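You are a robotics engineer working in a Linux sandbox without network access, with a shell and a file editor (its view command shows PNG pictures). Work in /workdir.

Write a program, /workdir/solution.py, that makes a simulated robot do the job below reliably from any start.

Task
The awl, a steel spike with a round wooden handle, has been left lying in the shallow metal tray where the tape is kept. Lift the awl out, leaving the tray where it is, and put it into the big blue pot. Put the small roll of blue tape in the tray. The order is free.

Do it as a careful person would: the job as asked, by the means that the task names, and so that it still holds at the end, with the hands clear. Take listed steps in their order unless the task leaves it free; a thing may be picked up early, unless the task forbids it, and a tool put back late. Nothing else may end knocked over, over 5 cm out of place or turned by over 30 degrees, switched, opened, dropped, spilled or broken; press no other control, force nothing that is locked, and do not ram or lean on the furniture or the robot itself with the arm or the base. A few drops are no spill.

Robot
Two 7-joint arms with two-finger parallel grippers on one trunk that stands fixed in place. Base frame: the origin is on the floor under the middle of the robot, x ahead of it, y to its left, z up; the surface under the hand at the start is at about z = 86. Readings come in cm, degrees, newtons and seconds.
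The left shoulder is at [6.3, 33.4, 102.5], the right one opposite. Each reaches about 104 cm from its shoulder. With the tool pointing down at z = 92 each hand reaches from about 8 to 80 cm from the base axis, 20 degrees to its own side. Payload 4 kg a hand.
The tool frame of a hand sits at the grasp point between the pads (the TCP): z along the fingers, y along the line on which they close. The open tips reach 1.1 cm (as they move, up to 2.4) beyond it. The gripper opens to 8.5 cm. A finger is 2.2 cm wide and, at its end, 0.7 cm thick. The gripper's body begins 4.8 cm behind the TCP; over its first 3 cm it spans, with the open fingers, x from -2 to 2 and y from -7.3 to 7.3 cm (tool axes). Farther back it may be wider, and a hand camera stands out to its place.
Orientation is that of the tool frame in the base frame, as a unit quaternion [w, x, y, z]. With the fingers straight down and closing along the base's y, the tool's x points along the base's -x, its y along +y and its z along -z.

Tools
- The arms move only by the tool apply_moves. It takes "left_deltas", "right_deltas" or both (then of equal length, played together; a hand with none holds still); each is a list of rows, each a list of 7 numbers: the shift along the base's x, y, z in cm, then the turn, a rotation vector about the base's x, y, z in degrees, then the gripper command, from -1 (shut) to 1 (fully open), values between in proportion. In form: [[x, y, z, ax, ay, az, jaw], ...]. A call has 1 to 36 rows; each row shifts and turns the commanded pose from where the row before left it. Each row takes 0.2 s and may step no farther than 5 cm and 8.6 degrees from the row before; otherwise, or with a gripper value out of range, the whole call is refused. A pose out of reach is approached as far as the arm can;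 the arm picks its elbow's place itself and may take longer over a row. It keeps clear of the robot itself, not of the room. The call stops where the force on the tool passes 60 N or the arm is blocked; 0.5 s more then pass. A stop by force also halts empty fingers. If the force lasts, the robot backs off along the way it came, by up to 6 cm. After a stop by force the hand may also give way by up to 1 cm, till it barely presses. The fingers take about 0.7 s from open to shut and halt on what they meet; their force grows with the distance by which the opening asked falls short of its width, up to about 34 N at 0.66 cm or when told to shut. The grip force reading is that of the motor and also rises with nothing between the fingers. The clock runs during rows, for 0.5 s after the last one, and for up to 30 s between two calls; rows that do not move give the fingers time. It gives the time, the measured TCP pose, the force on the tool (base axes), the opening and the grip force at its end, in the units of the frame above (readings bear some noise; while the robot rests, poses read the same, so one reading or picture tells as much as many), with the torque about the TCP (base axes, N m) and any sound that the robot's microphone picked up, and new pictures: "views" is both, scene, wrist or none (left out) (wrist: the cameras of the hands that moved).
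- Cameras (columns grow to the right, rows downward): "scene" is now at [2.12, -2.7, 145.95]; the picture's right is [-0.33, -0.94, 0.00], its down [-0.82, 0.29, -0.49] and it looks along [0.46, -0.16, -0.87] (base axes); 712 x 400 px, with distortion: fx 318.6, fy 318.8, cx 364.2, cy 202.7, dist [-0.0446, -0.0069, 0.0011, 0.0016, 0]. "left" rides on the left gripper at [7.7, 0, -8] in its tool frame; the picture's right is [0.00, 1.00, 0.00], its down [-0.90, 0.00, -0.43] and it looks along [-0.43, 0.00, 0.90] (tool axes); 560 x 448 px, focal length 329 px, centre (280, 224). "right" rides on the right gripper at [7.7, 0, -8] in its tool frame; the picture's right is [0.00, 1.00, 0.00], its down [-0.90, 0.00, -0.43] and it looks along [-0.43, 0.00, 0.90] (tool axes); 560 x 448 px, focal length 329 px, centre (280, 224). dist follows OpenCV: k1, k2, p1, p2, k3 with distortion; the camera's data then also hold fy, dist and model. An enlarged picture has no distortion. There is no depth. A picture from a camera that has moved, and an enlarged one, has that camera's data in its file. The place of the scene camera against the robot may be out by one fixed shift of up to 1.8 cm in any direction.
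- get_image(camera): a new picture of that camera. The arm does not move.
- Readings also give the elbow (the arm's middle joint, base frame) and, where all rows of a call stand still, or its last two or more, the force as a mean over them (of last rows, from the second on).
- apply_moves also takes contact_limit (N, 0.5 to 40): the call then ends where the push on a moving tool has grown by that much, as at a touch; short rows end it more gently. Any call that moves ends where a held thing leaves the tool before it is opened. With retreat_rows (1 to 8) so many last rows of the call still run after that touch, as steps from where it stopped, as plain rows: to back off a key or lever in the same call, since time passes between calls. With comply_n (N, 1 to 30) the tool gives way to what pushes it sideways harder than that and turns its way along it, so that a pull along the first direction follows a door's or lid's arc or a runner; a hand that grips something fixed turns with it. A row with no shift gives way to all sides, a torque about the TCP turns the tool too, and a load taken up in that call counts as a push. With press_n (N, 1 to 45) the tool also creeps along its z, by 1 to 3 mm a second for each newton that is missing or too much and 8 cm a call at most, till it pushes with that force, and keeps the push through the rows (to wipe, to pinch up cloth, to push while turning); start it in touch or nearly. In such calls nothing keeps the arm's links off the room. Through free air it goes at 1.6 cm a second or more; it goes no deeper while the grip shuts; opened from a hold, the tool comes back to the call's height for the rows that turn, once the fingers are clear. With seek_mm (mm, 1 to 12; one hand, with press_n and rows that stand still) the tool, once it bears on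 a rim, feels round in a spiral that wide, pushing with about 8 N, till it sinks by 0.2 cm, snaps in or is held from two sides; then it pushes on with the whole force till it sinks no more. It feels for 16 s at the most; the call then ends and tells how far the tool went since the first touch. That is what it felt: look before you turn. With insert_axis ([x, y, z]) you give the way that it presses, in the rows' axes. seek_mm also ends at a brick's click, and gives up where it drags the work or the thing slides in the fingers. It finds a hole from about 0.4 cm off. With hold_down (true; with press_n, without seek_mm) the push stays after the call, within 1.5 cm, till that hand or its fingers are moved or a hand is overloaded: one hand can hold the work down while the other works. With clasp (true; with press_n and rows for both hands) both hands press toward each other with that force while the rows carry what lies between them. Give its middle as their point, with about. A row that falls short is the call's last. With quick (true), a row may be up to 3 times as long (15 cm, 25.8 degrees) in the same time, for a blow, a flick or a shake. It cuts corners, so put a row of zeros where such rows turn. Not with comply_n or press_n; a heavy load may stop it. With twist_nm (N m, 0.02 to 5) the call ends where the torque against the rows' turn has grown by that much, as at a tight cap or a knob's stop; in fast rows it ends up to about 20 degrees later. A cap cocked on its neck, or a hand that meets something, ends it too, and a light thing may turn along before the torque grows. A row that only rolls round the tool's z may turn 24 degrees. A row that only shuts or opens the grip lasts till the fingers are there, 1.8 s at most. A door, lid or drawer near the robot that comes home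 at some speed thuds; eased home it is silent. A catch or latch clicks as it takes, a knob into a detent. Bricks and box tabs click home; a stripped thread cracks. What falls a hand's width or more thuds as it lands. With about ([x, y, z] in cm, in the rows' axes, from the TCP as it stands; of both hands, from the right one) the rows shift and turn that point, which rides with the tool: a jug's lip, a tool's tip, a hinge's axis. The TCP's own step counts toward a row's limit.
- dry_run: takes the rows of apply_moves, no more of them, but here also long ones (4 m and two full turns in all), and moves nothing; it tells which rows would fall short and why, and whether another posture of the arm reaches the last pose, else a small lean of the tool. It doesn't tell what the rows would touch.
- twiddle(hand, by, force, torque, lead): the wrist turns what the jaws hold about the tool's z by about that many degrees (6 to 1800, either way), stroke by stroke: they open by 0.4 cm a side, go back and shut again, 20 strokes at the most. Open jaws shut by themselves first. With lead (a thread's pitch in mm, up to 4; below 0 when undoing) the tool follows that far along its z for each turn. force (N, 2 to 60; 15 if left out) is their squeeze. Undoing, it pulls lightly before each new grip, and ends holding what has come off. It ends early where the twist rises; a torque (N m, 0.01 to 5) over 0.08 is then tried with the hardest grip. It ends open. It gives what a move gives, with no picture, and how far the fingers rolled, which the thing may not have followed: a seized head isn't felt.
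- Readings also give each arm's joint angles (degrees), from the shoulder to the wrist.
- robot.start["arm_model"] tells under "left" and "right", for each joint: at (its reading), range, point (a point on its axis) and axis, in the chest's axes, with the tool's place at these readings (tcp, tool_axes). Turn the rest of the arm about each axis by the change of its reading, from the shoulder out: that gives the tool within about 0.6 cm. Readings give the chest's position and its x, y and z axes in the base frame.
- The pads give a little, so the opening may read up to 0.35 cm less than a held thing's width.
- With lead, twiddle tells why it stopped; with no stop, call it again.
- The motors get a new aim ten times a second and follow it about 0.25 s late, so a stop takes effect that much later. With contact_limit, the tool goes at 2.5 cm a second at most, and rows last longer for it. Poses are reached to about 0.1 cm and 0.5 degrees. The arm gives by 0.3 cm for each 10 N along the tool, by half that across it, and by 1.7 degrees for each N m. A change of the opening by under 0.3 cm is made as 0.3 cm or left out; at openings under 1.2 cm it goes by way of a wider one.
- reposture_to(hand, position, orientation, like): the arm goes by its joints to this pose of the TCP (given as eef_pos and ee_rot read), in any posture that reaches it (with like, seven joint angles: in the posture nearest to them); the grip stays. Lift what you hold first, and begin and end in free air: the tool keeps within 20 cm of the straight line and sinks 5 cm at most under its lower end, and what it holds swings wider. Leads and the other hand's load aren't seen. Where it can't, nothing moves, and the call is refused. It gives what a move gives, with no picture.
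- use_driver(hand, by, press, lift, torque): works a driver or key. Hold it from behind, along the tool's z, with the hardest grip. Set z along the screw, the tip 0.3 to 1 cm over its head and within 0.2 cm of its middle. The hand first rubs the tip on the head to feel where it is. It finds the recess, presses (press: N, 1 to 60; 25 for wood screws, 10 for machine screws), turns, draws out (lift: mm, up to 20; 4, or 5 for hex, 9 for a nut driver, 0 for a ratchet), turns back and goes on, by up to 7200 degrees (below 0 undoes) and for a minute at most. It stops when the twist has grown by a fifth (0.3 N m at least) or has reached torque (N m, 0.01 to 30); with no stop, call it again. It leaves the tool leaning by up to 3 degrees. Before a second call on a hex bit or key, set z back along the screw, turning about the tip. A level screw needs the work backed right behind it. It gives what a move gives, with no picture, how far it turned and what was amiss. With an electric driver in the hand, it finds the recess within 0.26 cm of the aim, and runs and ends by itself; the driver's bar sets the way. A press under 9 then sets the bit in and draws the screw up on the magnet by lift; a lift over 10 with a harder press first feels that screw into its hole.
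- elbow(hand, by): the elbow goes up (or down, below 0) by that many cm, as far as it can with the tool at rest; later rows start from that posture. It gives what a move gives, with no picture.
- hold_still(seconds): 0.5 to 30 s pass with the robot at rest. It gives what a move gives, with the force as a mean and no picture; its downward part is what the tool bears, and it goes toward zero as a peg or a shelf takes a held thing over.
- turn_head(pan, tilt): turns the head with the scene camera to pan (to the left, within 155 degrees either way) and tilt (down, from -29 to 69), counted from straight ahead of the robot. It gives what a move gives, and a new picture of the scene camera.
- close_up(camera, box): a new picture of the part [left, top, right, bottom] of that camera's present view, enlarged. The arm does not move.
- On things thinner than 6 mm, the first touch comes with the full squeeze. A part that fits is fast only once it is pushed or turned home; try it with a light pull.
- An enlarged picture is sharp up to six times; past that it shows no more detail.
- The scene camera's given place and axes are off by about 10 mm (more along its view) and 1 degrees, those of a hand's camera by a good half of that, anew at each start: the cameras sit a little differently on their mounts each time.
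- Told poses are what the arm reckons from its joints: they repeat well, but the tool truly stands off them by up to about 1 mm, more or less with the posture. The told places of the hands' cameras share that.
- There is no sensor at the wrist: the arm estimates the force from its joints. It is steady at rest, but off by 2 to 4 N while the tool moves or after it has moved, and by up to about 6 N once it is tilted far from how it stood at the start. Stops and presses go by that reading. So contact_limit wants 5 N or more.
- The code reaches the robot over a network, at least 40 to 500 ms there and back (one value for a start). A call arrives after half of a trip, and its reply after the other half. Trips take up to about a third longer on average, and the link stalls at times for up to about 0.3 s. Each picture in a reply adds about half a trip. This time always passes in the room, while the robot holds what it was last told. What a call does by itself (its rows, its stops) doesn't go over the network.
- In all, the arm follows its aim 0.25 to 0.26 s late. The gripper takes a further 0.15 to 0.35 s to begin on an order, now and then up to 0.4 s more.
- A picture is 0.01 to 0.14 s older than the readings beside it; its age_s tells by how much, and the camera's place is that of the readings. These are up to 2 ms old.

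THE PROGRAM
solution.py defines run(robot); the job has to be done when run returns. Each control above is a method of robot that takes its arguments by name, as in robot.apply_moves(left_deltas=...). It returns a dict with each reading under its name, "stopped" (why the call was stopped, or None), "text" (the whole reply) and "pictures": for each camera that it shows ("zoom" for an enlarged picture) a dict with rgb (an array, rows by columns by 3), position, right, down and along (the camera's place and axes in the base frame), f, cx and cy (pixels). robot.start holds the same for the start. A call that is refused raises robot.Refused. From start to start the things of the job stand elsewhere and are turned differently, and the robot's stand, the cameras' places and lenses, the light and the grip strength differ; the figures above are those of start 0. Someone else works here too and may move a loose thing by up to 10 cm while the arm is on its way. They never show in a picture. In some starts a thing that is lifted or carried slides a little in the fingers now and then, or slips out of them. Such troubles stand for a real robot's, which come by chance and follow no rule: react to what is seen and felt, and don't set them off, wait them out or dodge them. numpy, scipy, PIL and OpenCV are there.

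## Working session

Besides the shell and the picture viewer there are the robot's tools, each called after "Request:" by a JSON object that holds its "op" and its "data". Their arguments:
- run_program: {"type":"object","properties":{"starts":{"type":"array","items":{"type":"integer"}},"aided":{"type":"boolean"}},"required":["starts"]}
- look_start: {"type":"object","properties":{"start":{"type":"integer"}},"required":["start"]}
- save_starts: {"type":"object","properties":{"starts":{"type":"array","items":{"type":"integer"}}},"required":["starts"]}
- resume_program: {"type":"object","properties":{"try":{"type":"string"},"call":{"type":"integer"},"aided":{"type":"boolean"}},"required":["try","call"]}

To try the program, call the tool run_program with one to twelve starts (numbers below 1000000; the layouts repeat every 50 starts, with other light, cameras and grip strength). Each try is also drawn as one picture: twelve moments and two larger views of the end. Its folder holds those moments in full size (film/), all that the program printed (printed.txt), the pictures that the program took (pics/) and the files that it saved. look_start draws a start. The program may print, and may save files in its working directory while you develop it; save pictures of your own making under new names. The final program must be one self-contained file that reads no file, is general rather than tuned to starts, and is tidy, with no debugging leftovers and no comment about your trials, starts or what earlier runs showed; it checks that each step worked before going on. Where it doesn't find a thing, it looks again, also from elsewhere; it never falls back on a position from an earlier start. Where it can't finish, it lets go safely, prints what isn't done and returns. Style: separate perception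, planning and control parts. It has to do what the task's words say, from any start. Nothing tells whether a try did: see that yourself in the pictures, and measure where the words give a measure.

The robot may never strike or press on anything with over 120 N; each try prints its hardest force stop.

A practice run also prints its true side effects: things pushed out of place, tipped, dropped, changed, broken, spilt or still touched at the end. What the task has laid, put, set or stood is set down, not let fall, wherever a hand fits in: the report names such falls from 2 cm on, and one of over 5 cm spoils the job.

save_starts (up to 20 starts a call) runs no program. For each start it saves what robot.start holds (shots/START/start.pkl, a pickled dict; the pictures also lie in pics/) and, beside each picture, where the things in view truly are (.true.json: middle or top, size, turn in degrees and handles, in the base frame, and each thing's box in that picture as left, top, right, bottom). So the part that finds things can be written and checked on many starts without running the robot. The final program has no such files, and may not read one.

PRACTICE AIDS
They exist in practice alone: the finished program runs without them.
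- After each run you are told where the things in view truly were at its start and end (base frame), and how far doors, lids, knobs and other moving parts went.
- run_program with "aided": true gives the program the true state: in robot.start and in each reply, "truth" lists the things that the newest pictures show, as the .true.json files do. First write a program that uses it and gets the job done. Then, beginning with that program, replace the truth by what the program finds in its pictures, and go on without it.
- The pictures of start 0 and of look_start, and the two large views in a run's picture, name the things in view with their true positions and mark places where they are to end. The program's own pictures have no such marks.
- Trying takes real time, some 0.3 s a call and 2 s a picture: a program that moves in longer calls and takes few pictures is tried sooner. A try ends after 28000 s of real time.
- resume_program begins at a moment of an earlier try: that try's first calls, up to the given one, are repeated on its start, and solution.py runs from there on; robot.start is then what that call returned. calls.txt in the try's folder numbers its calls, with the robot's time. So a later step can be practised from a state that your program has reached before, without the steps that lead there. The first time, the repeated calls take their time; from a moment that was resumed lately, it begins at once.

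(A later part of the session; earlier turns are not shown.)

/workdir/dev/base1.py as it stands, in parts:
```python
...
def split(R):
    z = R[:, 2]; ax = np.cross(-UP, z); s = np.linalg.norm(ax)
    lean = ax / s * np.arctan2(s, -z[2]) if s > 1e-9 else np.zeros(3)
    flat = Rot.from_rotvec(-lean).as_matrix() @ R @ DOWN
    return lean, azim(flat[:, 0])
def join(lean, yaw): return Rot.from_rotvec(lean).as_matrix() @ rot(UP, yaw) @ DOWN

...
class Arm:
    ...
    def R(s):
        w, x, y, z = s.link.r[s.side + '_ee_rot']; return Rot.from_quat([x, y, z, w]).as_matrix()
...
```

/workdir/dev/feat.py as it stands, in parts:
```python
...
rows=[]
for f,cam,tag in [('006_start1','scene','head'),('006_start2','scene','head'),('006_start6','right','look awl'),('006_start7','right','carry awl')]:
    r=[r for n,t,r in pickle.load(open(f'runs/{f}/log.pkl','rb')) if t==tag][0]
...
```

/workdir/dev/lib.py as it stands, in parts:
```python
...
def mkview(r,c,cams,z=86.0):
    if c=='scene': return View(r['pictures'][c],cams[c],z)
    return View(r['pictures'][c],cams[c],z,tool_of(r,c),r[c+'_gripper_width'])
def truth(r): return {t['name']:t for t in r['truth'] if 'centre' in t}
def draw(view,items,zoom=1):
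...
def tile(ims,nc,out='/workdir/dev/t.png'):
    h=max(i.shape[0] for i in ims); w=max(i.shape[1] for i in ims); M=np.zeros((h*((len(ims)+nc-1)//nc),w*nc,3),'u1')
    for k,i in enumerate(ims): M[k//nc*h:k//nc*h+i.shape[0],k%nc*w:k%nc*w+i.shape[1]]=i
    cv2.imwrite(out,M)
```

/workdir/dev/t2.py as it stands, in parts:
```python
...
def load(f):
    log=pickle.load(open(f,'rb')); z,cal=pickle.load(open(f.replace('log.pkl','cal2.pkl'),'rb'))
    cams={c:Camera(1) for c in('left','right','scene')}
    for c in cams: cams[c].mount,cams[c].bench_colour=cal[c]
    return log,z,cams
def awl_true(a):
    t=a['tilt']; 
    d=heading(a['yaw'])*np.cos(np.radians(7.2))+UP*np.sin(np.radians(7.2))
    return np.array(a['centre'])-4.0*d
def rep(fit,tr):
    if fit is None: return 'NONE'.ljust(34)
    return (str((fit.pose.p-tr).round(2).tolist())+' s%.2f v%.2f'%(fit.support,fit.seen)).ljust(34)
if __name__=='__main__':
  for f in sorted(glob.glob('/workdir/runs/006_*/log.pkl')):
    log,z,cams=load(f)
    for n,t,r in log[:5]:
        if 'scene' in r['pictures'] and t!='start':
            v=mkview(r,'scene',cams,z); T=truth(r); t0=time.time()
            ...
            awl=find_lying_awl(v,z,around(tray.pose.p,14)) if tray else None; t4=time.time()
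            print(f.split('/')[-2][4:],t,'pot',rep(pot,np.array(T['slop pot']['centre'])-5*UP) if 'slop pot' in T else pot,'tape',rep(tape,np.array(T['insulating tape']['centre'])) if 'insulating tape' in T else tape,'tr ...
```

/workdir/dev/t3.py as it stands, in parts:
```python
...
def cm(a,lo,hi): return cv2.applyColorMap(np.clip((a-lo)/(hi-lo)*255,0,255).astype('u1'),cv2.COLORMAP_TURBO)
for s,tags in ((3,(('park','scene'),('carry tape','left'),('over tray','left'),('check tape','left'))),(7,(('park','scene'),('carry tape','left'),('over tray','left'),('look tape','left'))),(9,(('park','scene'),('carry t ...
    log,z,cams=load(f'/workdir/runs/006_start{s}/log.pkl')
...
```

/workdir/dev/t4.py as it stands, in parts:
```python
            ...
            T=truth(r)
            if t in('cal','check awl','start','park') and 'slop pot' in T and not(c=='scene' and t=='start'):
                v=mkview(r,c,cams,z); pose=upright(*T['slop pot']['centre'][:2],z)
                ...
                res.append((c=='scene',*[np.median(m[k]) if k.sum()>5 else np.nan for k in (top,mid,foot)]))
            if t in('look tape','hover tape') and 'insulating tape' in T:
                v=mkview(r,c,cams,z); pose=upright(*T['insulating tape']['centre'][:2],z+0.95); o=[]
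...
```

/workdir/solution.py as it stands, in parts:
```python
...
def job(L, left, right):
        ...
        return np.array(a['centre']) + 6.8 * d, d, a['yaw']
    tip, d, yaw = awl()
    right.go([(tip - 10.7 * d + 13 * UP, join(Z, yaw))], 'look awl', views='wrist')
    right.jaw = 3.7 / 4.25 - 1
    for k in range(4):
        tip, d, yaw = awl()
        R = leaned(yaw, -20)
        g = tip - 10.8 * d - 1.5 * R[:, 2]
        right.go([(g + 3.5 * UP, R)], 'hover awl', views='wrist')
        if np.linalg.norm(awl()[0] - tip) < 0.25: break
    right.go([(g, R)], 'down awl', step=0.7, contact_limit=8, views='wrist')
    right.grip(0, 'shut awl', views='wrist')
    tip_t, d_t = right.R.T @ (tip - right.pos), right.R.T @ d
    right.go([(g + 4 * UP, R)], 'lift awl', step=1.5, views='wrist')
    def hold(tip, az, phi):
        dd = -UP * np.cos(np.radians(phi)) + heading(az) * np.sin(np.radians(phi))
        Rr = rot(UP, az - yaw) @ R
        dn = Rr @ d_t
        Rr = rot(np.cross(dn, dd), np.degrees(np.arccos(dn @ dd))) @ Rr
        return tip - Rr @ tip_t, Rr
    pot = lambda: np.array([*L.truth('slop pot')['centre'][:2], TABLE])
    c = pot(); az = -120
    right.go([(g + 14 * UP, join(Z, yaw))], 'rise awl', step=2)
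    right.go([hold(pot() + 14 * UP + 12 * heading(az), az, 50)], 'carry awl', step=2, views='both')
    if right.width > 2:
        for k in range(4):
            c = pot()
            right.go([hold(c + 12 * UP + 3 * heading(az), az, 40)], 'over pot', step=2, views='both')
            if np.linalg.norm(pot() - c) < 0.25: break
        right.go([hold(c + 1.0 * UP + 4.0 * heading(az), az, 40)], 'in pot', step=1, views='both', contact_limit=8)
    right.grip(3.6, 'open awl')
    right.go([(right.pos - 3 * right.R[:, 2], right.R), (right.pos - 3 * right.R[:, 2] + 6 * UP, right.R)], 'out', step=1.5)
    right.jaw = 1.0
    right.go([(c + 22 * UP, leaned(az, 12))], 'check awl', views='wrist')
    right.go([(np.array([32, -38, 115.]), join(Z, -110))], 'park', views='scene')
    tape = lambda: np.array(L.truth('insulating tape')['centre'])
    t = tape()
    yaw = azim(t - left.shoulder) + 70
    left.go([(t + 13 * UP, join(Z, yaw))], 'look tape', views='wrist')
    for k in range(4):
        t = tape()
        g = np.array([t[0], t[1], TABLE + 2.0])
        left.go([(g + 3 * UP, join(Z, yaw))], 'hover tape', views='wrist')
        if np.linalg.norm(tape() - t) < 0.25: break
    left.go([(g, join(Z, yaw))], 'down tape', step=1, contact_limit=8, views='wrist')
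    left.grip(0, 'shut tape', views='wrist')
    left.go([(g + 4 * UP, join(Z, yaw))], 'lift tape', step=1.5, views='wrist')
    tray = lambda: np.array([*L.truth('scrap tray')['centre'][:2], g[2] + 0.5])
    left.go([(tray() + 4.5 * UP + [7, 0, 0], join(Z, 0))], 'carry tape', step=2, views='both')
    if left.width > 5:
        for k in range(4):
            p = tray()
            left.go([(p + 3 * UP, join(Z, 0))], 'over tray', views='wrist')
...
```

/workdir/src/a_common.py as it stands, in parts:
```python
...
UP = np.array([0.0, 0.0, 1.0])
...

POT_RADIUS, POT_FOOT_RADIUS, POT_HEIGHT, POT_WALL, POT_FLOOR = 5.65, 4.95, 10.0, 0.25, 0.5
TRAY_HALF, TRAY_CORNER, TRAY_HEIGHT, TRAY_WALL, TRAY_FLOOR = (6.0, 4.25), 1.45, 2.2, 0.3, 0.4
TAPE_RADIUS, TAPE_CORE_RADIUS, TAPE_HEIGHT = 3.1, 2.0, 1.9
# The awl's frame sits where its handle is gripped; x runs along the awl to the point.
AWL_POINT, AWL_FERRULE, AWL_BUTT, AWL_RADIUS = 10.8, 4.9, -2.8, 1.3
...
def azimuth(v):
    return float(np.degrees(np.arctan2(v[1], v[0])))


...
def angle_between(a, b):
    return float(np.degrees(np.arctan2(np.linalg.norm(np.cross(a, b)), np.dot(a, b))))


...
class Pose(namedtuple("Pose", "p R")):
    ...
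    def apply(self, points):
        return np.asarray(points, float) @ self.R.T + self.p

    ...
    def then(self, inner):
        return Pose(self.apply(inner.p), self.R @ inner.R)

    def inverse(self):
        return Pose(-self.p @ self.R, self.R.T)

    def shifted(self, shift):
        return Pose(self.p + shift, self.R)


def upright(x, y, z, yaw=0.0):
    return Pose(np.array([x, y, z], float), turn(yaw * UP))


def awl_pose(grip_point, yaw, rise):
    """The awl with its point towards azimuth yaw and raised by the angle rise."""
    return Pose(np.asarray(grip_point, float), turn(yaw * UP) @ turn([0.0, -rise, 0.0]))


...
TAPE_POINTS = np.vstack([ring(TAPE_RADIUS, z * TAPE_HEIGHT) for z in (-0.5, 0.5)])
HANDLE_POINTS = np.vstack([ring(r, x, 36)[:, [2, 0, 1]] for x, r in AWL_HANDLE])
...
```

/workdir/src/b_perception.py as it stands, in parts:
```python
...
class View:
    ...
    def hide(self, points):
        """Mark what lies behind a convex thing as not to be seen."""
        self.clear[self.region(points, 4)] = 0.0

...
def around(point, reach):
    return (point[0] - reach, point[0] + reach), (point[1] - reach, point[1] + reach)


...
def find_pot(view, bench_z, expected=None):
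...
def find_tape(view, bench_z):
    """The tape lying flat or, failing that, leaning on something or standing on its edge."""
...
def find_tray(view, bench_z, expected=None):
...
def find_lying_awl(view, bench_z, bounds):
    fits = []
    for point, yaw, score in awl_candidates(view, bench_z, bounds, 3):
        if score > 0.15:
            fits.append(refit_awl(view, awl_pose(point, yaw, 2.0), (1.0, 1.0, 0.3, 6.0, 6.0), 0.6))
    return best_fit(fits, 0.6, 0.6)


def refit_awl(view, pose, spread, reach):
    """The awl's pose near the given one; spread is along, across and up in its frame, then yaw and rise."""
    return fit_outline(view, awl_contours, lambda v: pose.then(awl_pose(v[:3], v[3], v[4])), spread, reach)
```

```bash
cd /workdir/dev && sed -i 's/= 5.65, 4.95, 10.0, 0.25, 0.5/= 5.78, 5.08, 10.0, 0.35, 0.6/; s/= 3.1, 2.0, 1.9/= 3.1, 2.05, 1.9/' ../src/a_common.py && cat > t5.py <<'E'
from t2 import *
rng=np.random.default_rng(0)
def ang(f): d=f.pose.R[:,0]; return ' yaw %.1f rise %.1f'%(azimuth(d),np.degrees(np.arcsin(d[2]))) if f else ''
out={}
def P(k,s): out.setdefault(k,[]).append(s)
for f in sorted(glob.glob('/workdir/runs/006_*/log.pkl')):
    log,z,cams=load(f); S=f.split('/')[-2][9:]; T={}
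    held=None
    for n,t,r in log:
        T.update(truth(r))
        c=[k for k in r.get('pictures',{}) if k!='scene']
        if len(c)!=1: continue
        v=mkview(r,c[0],cams,z)
        tr=upright(*T['scrap tray']['centre'][:2],z,T['scrap tray']['yaw']); aw=awl_pose(awl_true(T['awl']),T['awl']['yaw'],7.2)
        pot=upright(*T['slop pot']['centre'][:2],z); tape=np.array(T['insulating tape']['centre'])
        jit=lambda p,s: p.shifted(np.r_[rng.normal(0,s,2),0])
        if S in('5','8','11') and 'awl' in t: continue
        if t=='look awl':
            a=find_lying_awl(v,z,around(tr.p,15)); P(t,S+' tray '+rep(find_tray(v,z,jit(tr,0.3)),tr.p)+' awl '+rep(a,aw.p)+(ang(a) if a else ''))
        if t in('hover awl','down awl'):
            a=refit_awl(v,jit(aw,0.2),(1,1,0.15,5,3),0.5); P(t,S+' tray '+rep(find_tray(v,z,jit(tr,0.3)),tr.p)+' awl '+rep(a,aw.p)+ang(a))
        if t=='shut awl': held=v.tool.inverse().then(aw)
        if t in('shut awl','lift awl','carry awl','over pot','in pot') and S!='1':
            e=v.tool.then(held); a=refit_awl(v,e.then(awl_pose([0.3,0,0.1],0,4)),(1,0.1,0.4,1,10),0.6)
            tipe=a.pose.apply([AWL_POINT,0,0])-e.apply([AWL_POINT,0,0]); 
            s=S+' awl '+rep(a,e.p)+' centre err '+str((a.pose.apply([4,0,0])-T['awl']['centre']).round(2))+' tip '+str(tipe.round(2))
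            if t not in('shut awl','lift awl'):
                v.hide(e.apply(HANDLE_POINTS)); s+=' pot '+rep(find_pot(v,z,jit(pot,0.5)),pot.p)
            P(t,s)
        if t=='check awl': P(t,S+' pot '+rep(find_pot(v,z,jit(pot,0.5)),pot.p))
        if t in('look tape','hover tape','down tape','check tape'):
            a=find_tape(v,z); P(t,S+' tape '+rep(a,tape)+(' tilt %.0f (%d)'%(angle_between(a.pose.R[:,2],UP),T['insulating tape']['tilt']) if a else '')+(' tray '+rep(find_tray(v,z,jit(tr,0.3)),tr.p) if t=='check tape' else ''))
        if t in('carry tape','over tray') and r['left_gripper_width']<7:
            v.hide(upright(*tape).apply(TAPE_POINTS)); P(t,S+' tray '+rep(find_tray(v,z,jit(tr,0.3)),tr.p))
for k,v in out.items(): print(k); print('\n'.join('  '+x for x in v))
E
python3 t5.py
```

```text
look awl
  1 tray [0.04, -0.08, 0.0] s0.84 v1.00     awl [0.01, -0.17, -0.03] s0.92 v1.00   yaw -91.2 rise 3.1
  2 tray [-0.14, 0.06, 0.0] s0.86 v1.00     awl [-0.18, 0.02, 0.07] s0.93 v1.00    yaw -91.1 rise 2.0
  3 tray [-0.13, -0.04, 0.0] s0.93 v1.00    awl [-0.15, -0.09, 0.09] s0.94 v1.00   yaw -91.3 rise 3.0
  4 tray [-0.12, 0.04, 0.0] s0.91 v1.00     awl [-0.14, -0.02, 0.01] s0.93 v1.00   yaw -91.3 rise 0.7
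  6 tray [-0.03, -0.04, 0.0] s0.92 v1.00    awl [-0.05, -0.11, -0.05] s0.94 v1.00  yaw -91.0 rise 2.7
  7 tray [-0.08, 0.02, 0.0] s0.91 v1.00     awl [-0.11, -0.04, 0.01] s0.93 v1.00   yaw -91.2 rise 1.3
  9 tray [-0.08, -0.06, 0.0] s0.90 v1.00    awl [-0.11, -0.14, -0.01] s0.94 v1.00  yaw -91.4 rise 1.8
hover awl
  1 tray [-0.07, -0.1, 0.0] s0.56 v0.70     awl [0.01, -0.14, 0.02] s0.94 v1.00    yaw -91.1 rise 6.3
  2 tray [-0.14, -0.03, 0.0] s0.81 v0.71    awl [-0.16, -0.09, 0.01] s0.92 v1.00   yaw -91.0 rise 5.8
  3 tray [-0.14, -0.13, 0.0] s0.83 v0.70    awl [-0.11, -0.22, 0.05] s0.90 v1.00   yaw -91.1 rise 6.4
  4 tray [-0.02, 0.04, 0.0] s0.67 v0.69     awl [0.45, -0.48, -0.05] s0.50 v1.00   yaw -94.8 rise 2.5
  6 tray [-0.04, 0.0, 0.0] s0.85 v0.70      awl [-0.04, -0.11, -0.05] s0.94 v1.00  yaw -91.0 rise 6.4
  7 tray [-0.12, -0.02, 0.0] s0.82 v0.70    awl [-0.14, -0.09, -0.02] s0.93 v1.00  yaw -91.1 rise 5.7
  9 tray [-0.11, -0.08, 0.0] s0.86 v0.70    awl [-0.1, -0.2, -0.04] s0.91 v1.00    yaw -91.0 rise 6.3
down awl
  1 tray NONE                               awl [0.02, -0.31, -0.03] s0.86 v1.00   yaw -90.9 rise 6.7
  2 tray [-0.04, -0.01, 0.0] s0.71 v0.66    awl [-0.1, -0.17, -0.03] s0.90 v1.00   yaw -90.9 rise 5.8
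  3 tray [-0.18, -0.17, 0.0] s0.67 v0.62    awl [-0.1, -0.34, 0.08] s0.91 v1.00    yaw -91.1 rise 6.4
  4 tray [0.05, 0.08, 0.0] s0.80 v0.62      awl [-0.11, -0.2, -0.09] s0.87 v0.92   yaw -90.8 rise 5.2
  6 tray [0.03, 0.01, 0.0] s0.71 v0.64      awl [-0.01, -0.2, -0.04] s0.86 v1.00   yaw -90.8 rise 6.3
  7 tray [-0.06, -0.02, 0.0] s0.71 v0.61    awl [-0.12, -0.27, -0.09] s0.90 v1.00  yaw -90.8 rise 6.1
  9 tray [-0.04, -0.09, 0.0] s0.64 v0.62    awl [-0.09, -0.33, -0.06] s0.80 v1.00  yaw -90.8 rise 6.4
check awl
  1 pot [-0.03, -0.08, 0.0] s0.83 v1.00   
  2 pot [-0.04, 0.15, 0.0] s1.00 v1.00    
  3 pot [-0.06, 0.04, 0.0] s1.00 v1.00    
  4 pot [0.11, 0.06, 0.0] s1.00 v1.00     
  6 pot [0.02, 0.02, 0.0] s1.00 v1.00     
  7 pot [-0.01, -0.0, 0.0] s0.98 v1.00    
  9 pot [-0.0, -0.01, 0.0] s1.00 v1.00    
look tape
  1 tape [-0.06, 0.02, 0.23] s1.00 v1.00    tilt 1 (0)
  11 tape [-0.02, -0.06, 0.25] s1.00 v1.00   tilt 0 (0)
  2 tape [-0.04, -0.05, 0.16] s1.00 v1.00   tilt 0 (0)
  3 tape [-0.06, -0.03, 0.4] s1.00 v1.00    tilt 1 (0)
  4 tape [0.09, -0.12, 0.24] s1.00 v1.00    tilt 0 (0)
  5 tape [0.09, -0.03, 0.18] s1.00 v1.00    tilt 0 (0)
  6 tape [-0.05, -0.02, 0.21] s1.00 v1.00   tilt 1 (0)
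  7 tape [-0.02, 0.03, 0.25] s1.00 v1.00    tilt 1 (0)
  8 tape [-0.06, 0.01, 0.14] s1.00 v1.00    tilt 1 (0)
  9 tape [-0.0, -0.04, 0.27] s1.00 v1.00    tilt 0 (0)
hover tape
  1 tape [-0.06, 0.0, 0.13] s0.98 v1.00     tilt 1 (0)
  11 tape [-0.06, -0.04, 0.06] s1.00 v0.73   tilt 0 (0)
  11 tape [-0.02, -0.06, 0.08] s0.99 v1.00   tilt 0 (0)
  2 tape [-0.02, 0.0, 0.03] s0.98 v1.00     tilt 0 (0)
  3 tape [-0.02, -0.01, 0.23] s1.00 v1.00   tilt 0 (0)
  4 tape [0.19, -0.01, 0.05] s0.98 v1.00    tilt 0 (0)
  5 tape [1.14, 0.82, 0.15] s1.00 v1.00     tilt 0 (0)
  5 tape [0.04, -0.06, 0.11] s1.00 v1.00    tilt 0 (0)
  5 tape [0.02, -0.15, 0.06] s1.00 v1.00    tilt 0 (0)
  6 tape [-0.01, -0.05, 0.14] s0.99 v1.00   tilt 0 (0)
  7 tape [-0.01, -0.06, 0.15] s1.00 v0.88   tilt 0 (0)
  7 tape [-0.06, 0.03, 0.15] s0.98 v1.00    tilt 0 (0)
  7 tape [-0.01, 0.03, 0.13] s1.00 v1.00    tilt 0 (0)
  8 tape [-0.22, 2.65, 0.08] s1.00 v1.00    tilt 0 (0)
  8 tape [-0.08, 0.05, 0.03] s1.00 v1.00    tilt 1 (0)
  8 tape [-0.08, 0.03, -0.05] s0.99 v1.00   tilt 0 (0)
  9 tape [0.04, -0.05, 0.15] s1.00 v1.00    tilt 0 (0)
down tape
  1 tape [-0.06, 0.01, 0.07] s0.96 v1.00    tilt 0 (0)
  11 tape [0.0, -0.02, 0.03] s1.00 v1.00     tilt 0 (0)
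  2 tape [0.01, 0.01, -0.03] s1.00 v1.00    tilt 0 (0)
  3 tape [-0.02, -0.01, 0.22] s1.00 v1.00   tilt 0 (0)
  4 tape [0.19, -0.01, 0.01] s0.99 v1.00    tilt 0 (0)
  5 tape [0.11, -0.08, 0.05] s1.00 v1.00    tilt 0 (0)
  6 tape [-0.07, -0.0, 0.05] s0.98 v1.00    tilt 0 (0)
  7 tape [-0.03, 0.03, 0.14] s1.00 v1.00    tilt 0 (0)
  8 tape [-0.08, 0.12, -0.03] s0.99 v1.00   tilt 0 (0)
  9 tape [0.02, -0.01, 0.11] s1.00 v1.00    tilt 0 (0)
carry tape
  1 tray [-0.75, 0.06, 0.0] s0.70 v0.56    
  11 tray [0.01, -0.02, 0.0] s0.80 v0.54    
  2 tray [-0.12, 0.05, 0.0] s0.93 v0.53    
  3 tray [0.07, 0.04, 0.0] s0.83 v0.59     
  4 tray [0.12, -0.05, 0.0] s0.72 v0.55    
  5 tray [0.04, -0.06, 0.0] s0.91 v0.60    
  6 tray [0.01, 0.02, 0.0] s0.79 v0.61     
  7 tray [-0.02, 0.01, 0.0] s0.94 v0.63    
  8 tray [-0.03, 0.01, 0.0] s0.94 v0.59    
  9 tray [0.03, -0.03, 0.0] s0.97 v0.58    
over tray
  1 tray [-0.0, 0.11, 0.0] s0.84 v0.49     
  11 tray [-0.09, 0.04, 0.0] s0.93 v0.49    
  2 tray [-0.09, -0.01, 0.0] s0.76 v0.48   
  3 tray NONE                              
  4 tray [0.14, -0.13, 0.0] s0.74 v0.47    
  5 tray [0.11, -0.04, 0.0] s0.92 v0.48    
  6 tray [-0.1, 0.1, 0.0] s1.00 v0.49      
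  7 tray [0.01, 0.05, 0.0] s0.91 v0.49     
  8 tray [-0.0, 0.04, 0.0] s0.88 v0.49     
  9 tray [0.04, -0.03, 0.0] s0.82 v0.48    
check tape
  1 tape [0.01, 0.07, 0.06] s0.97 v1.00     tilt 35 (35) tray [0.05, 0.11, 0.0] s0.79 v1.00     
  11 tape [-0.03, -0.03, 0.1] s0.93 v1.00    tilt 39 (38) tray [-0.06, 0.01, 0.0] s0.78 v1.00    
  2 tape [-0.07, 0.04, 0.11] s0.85 v1.00    tilt 1 (0) tray [-0.14, 0.02, 0.0] s0.86 v1.00    
  3 tape [0.03, 0.01, 0.1] s0.88 v1.00      tilt 2 (0) tray [-0.07, 0.04, 0.0] s0.78 v1.00    
  4 tape [0.14, -0.06, -0.02] s0.86 v1.00   tilt 3 (0) tray [0.08, -0.08, 0.0] s0.91 v1.00    
  5 tape [0.05, -0.13, 0.01] s0.92 v1.00    tilt 40 (39) tray [-0.01, -0.05, 0.0] s0.84 v1.00   
  6 tape [0.07, -0.02, 0.01] s0.94 v1.00    tilt 6 (0) tray [-0.06, 0.06, 0.0] s0.81 v1.00    
  7 tape [0.08, 0.07, 0.02] s0.90 v1.00     tilt 1 (0) tray [0.0, 0.06, 0.0] s0.95 v1.00      
  8 tape [-0.01, -0.0, 0.09] s0.95 v1.00    tilt 139 (40) tray [-0.02, 0.04, 0.0] s0.93 v1.00    
  9 tape [0.07, -0.1, -0.01] s0.87 v1.00    tilt 2 (0) tray [0.01, -0.02, 0.0] s0.80 v1.00    
shut awl
  2 awl [-0.04, -0.25, -0.12] s0.76 v0.67  centre err [-0.05 -0.26 -0.14] tip [-0.07 -0.26 -0.19]
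  3 awl [-0.01, -0.49, -0.08] s0.83 v0.67  centre err [-0.   -0.49 -0.05] tip [-0.   -0.48  0.01]
  4 awl [-0.01, -0.39, -0.21] s0.88 v0.67  centre err [-0.03 -0.4  -0.28] tip [-0.08 -0.41 -0.4 ]
  6 awl [-0.02, -0.26, -0.13] s0.84 v0.67  centre err [-0.04 -0.26 -0.14] tip [-0.07 -0.27 -0.16]
  7 awl [-0.05, -0.33, -0.14] s0.86 v0.69  centre err [-0.07 -0.34 -0.2 ] tip [-0.11 -0.35 -0.3 ]
  9 awl [0.04, -0.29, -0.23] s0.63 v0.69   centre err [ 0.   -0.27 -0.12] tip [-0.06 -0.24  0.07]
lift awl
  2 awl [-0.08, -0.4, -0.1] s0.56 v0.66    centre err [-0.12 -0.41 -0.24] tip [-0.03 -0.42 -0.31]
  3 awl [-0.06, -0.39, 0.0] s0.65 v0.66    centre err [-0.06 -0.44 -0.09] tip [-0.1  -0.41 -0.12]
  4 awl [-0.01, -0.21, -0.02] s0.62 v0.65  centre err [-0.1  -0.16 -0.24] tip [-0.15 -0.24 -0.39]
  6 awl [-0.04, -0.2, -0.02] s0.57 v0.67   centre err [-0.04 -0.27 -0.11] tip [-0.1  -0.21 -0.1 ]
  7 awl [-0.04, -0.14, 0.04] s0.66 v0.67   centre err [-0.11 -0.18 -0.13] tip [-0.11 -0.17 -0.32]
  9 awl [-0.01, -0.24, -0.0] s0.54 v0.66   centre err [-0.08 -0.22 -0.15] tip [-0.01 -0.27 -0.28]
carry awl
  2 awl [-0.09, -0.1, -0.17] s0.81 v0.66   centre err [-0.06  0.05 -0.34] tip [-0.08  0.1  -0.38] pot [-0.02, 0.06, 0.0] s1.00 v0.75    
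  3 awl [-0.12, -0.19, -0.16] s0.77 v0.66  centre err [-0.07 -0.05 -0.17] tip [-0.08 -0.13 -0.24] pot [-0.02, 0.06, 0.0] s0.99 v0.72    
  4 awl [0.01, -0.05, -0.18] s0.74 v0.66   centre err [ 0.   -0.02 -0.24] tip [-0.02  0.22 -0.43] pot [0.05, -0.1, 0.0] s1.00 v0.70     
  6 awl [-0.03, -0.06, -0.07] s0.74 v0.66  centre err [ 0.07 -0.08 -0.17] tip [-0.06  0.07 -0.18] pot [0.01, -0.05, 0.0] s1.00 v0.69    
  7 awl [-0.16, -0.29, 0.02] s0.51 v0.66   centre err [-0.25 -0.39  0.44] tip [-0.43 -0.8   0.77] pot [0.06, 0.03, 0.0] s0.98 v0.72     
  9 awl [-0.03, -0.08, 0.08] s0.67 v0.67   centre err [-0.03  0.1  -0.01] tip [-0.02  0.18 -0.2 ] pot [-0.05, -0.05, 0.0] s1.00 v0.72   
over pot
  2 awl [-0.11, -0.1, -0.37] s0.74 v0.67   centre err [-0.06  0.   -0.47] tip [-0.05 -0.03 -0.45] pot NONE                              
  3 awl [-0.12, -0.17, -0.45] s0.72 v0.67  centre err [-0.11 -0.12 -0.44] tip [-0.09 -0.3  -0.36] pot NONE                              
  4 awl [0.02, -0.02, -0.43] s0.74 v0.67   centre err [-0.02 -0.   -0.43] tip [ 0.05  0.13 -0.55] pot NONE                              
  6 awl [-0.0, -0.03, -0.41] s0.72 v0.67   centre err [ 0.01 -0.06 -0.46] tip [-0.06 -0.09 -0.34] pot NONE                              
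  7 awl [-0.13, -0.12, -0.48] s0.74 v0.67  centre err [-0.01  0.02 -0.39] tip [-0.05 -0.02 -0.59] pot NONE                              
  9 awl [-0.03, -0.05, -0.43] s0.72 v0.67  centre err [-0.04  0.   -0.47] tip [-0.06 -0.06 -0.41] pot NONE                              
in pot
  2 awl [-0.09, -0.03, -0.15] s0.79 v0.67  centre err [-0.02  0.15 -0.29] tip [ 0.03  0.16 -0.33] pot [-0.0, 0.08, 0.0] s1.00 v0.39     
  3 awl [-0.11, -0.15, -0.39] s0.76 v0.67  centre err [ 0.   -0.02 -0.37] tip [-0.1  -0.23 -0.34] pot [-0.01, 0.01, 0.0] s1.00 v0.37    
  4 awl [0.05, -0.01, -0.37] s0.82 v0.66   centre err [ 0.   -0.04 -0.35] tip [ 0.04  0.14 -0.46] pot [0.01, -0.08, 0.0] s1.00 v0.36    
  6 awl [0.02, -0.0, -0.4] s0.72 v0.70     centre err [-0.01 -0.04 -0.43] tip [-0.05 -0.02 -0.35] pot [0.05, 0.01, 0.0] s1.00 v0.37     
  7 awl [-0.09, -0.11, -0.36] s0.74 v0.67  centre err [ 0.01  0.08 -0.29] tip [-0.   -0.01 -0.46] pot [0.01, 0.07, 0.0] s0.96 v0.38     
  9 awl [-0.02, -0.05, -0.25] s0.75 v0.66  centre err [-0.08  0.04 -0.26] tip [-0.    0.03 -0.32] pot [-0.04, 0.01, 0.0] s1.00 v0.37    
```

```bash
cd /workdir/dev && cat > t3.py <<'E'
from t2 import *
ims=[]
for s in (2,7):
    log,z,cams=load(f'/workdir/runs/006_start{s}/log.pkl'); T={}
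    for n,t,r in log:
        T.update(truth(r))
        pot=upright(*T['slop pot']['centre'][:2],z)
        if t in('carry awl','over pot','in pot','check awl'):
            ims.append(draw(mkview(r,'right',cams,z),[(pot,POT_POINTS)]))
    for n,t,r in log:
        if t in('carry awl','over pot','in pot','park') and n>5:
            ims.append(draw(mkview(r,'scene',cams,z),[(pot,POT_POINTS)],2)[250:698,750:1310])
tile(ims,4)
E
python3 t3.py
```

```text
(no output)
```

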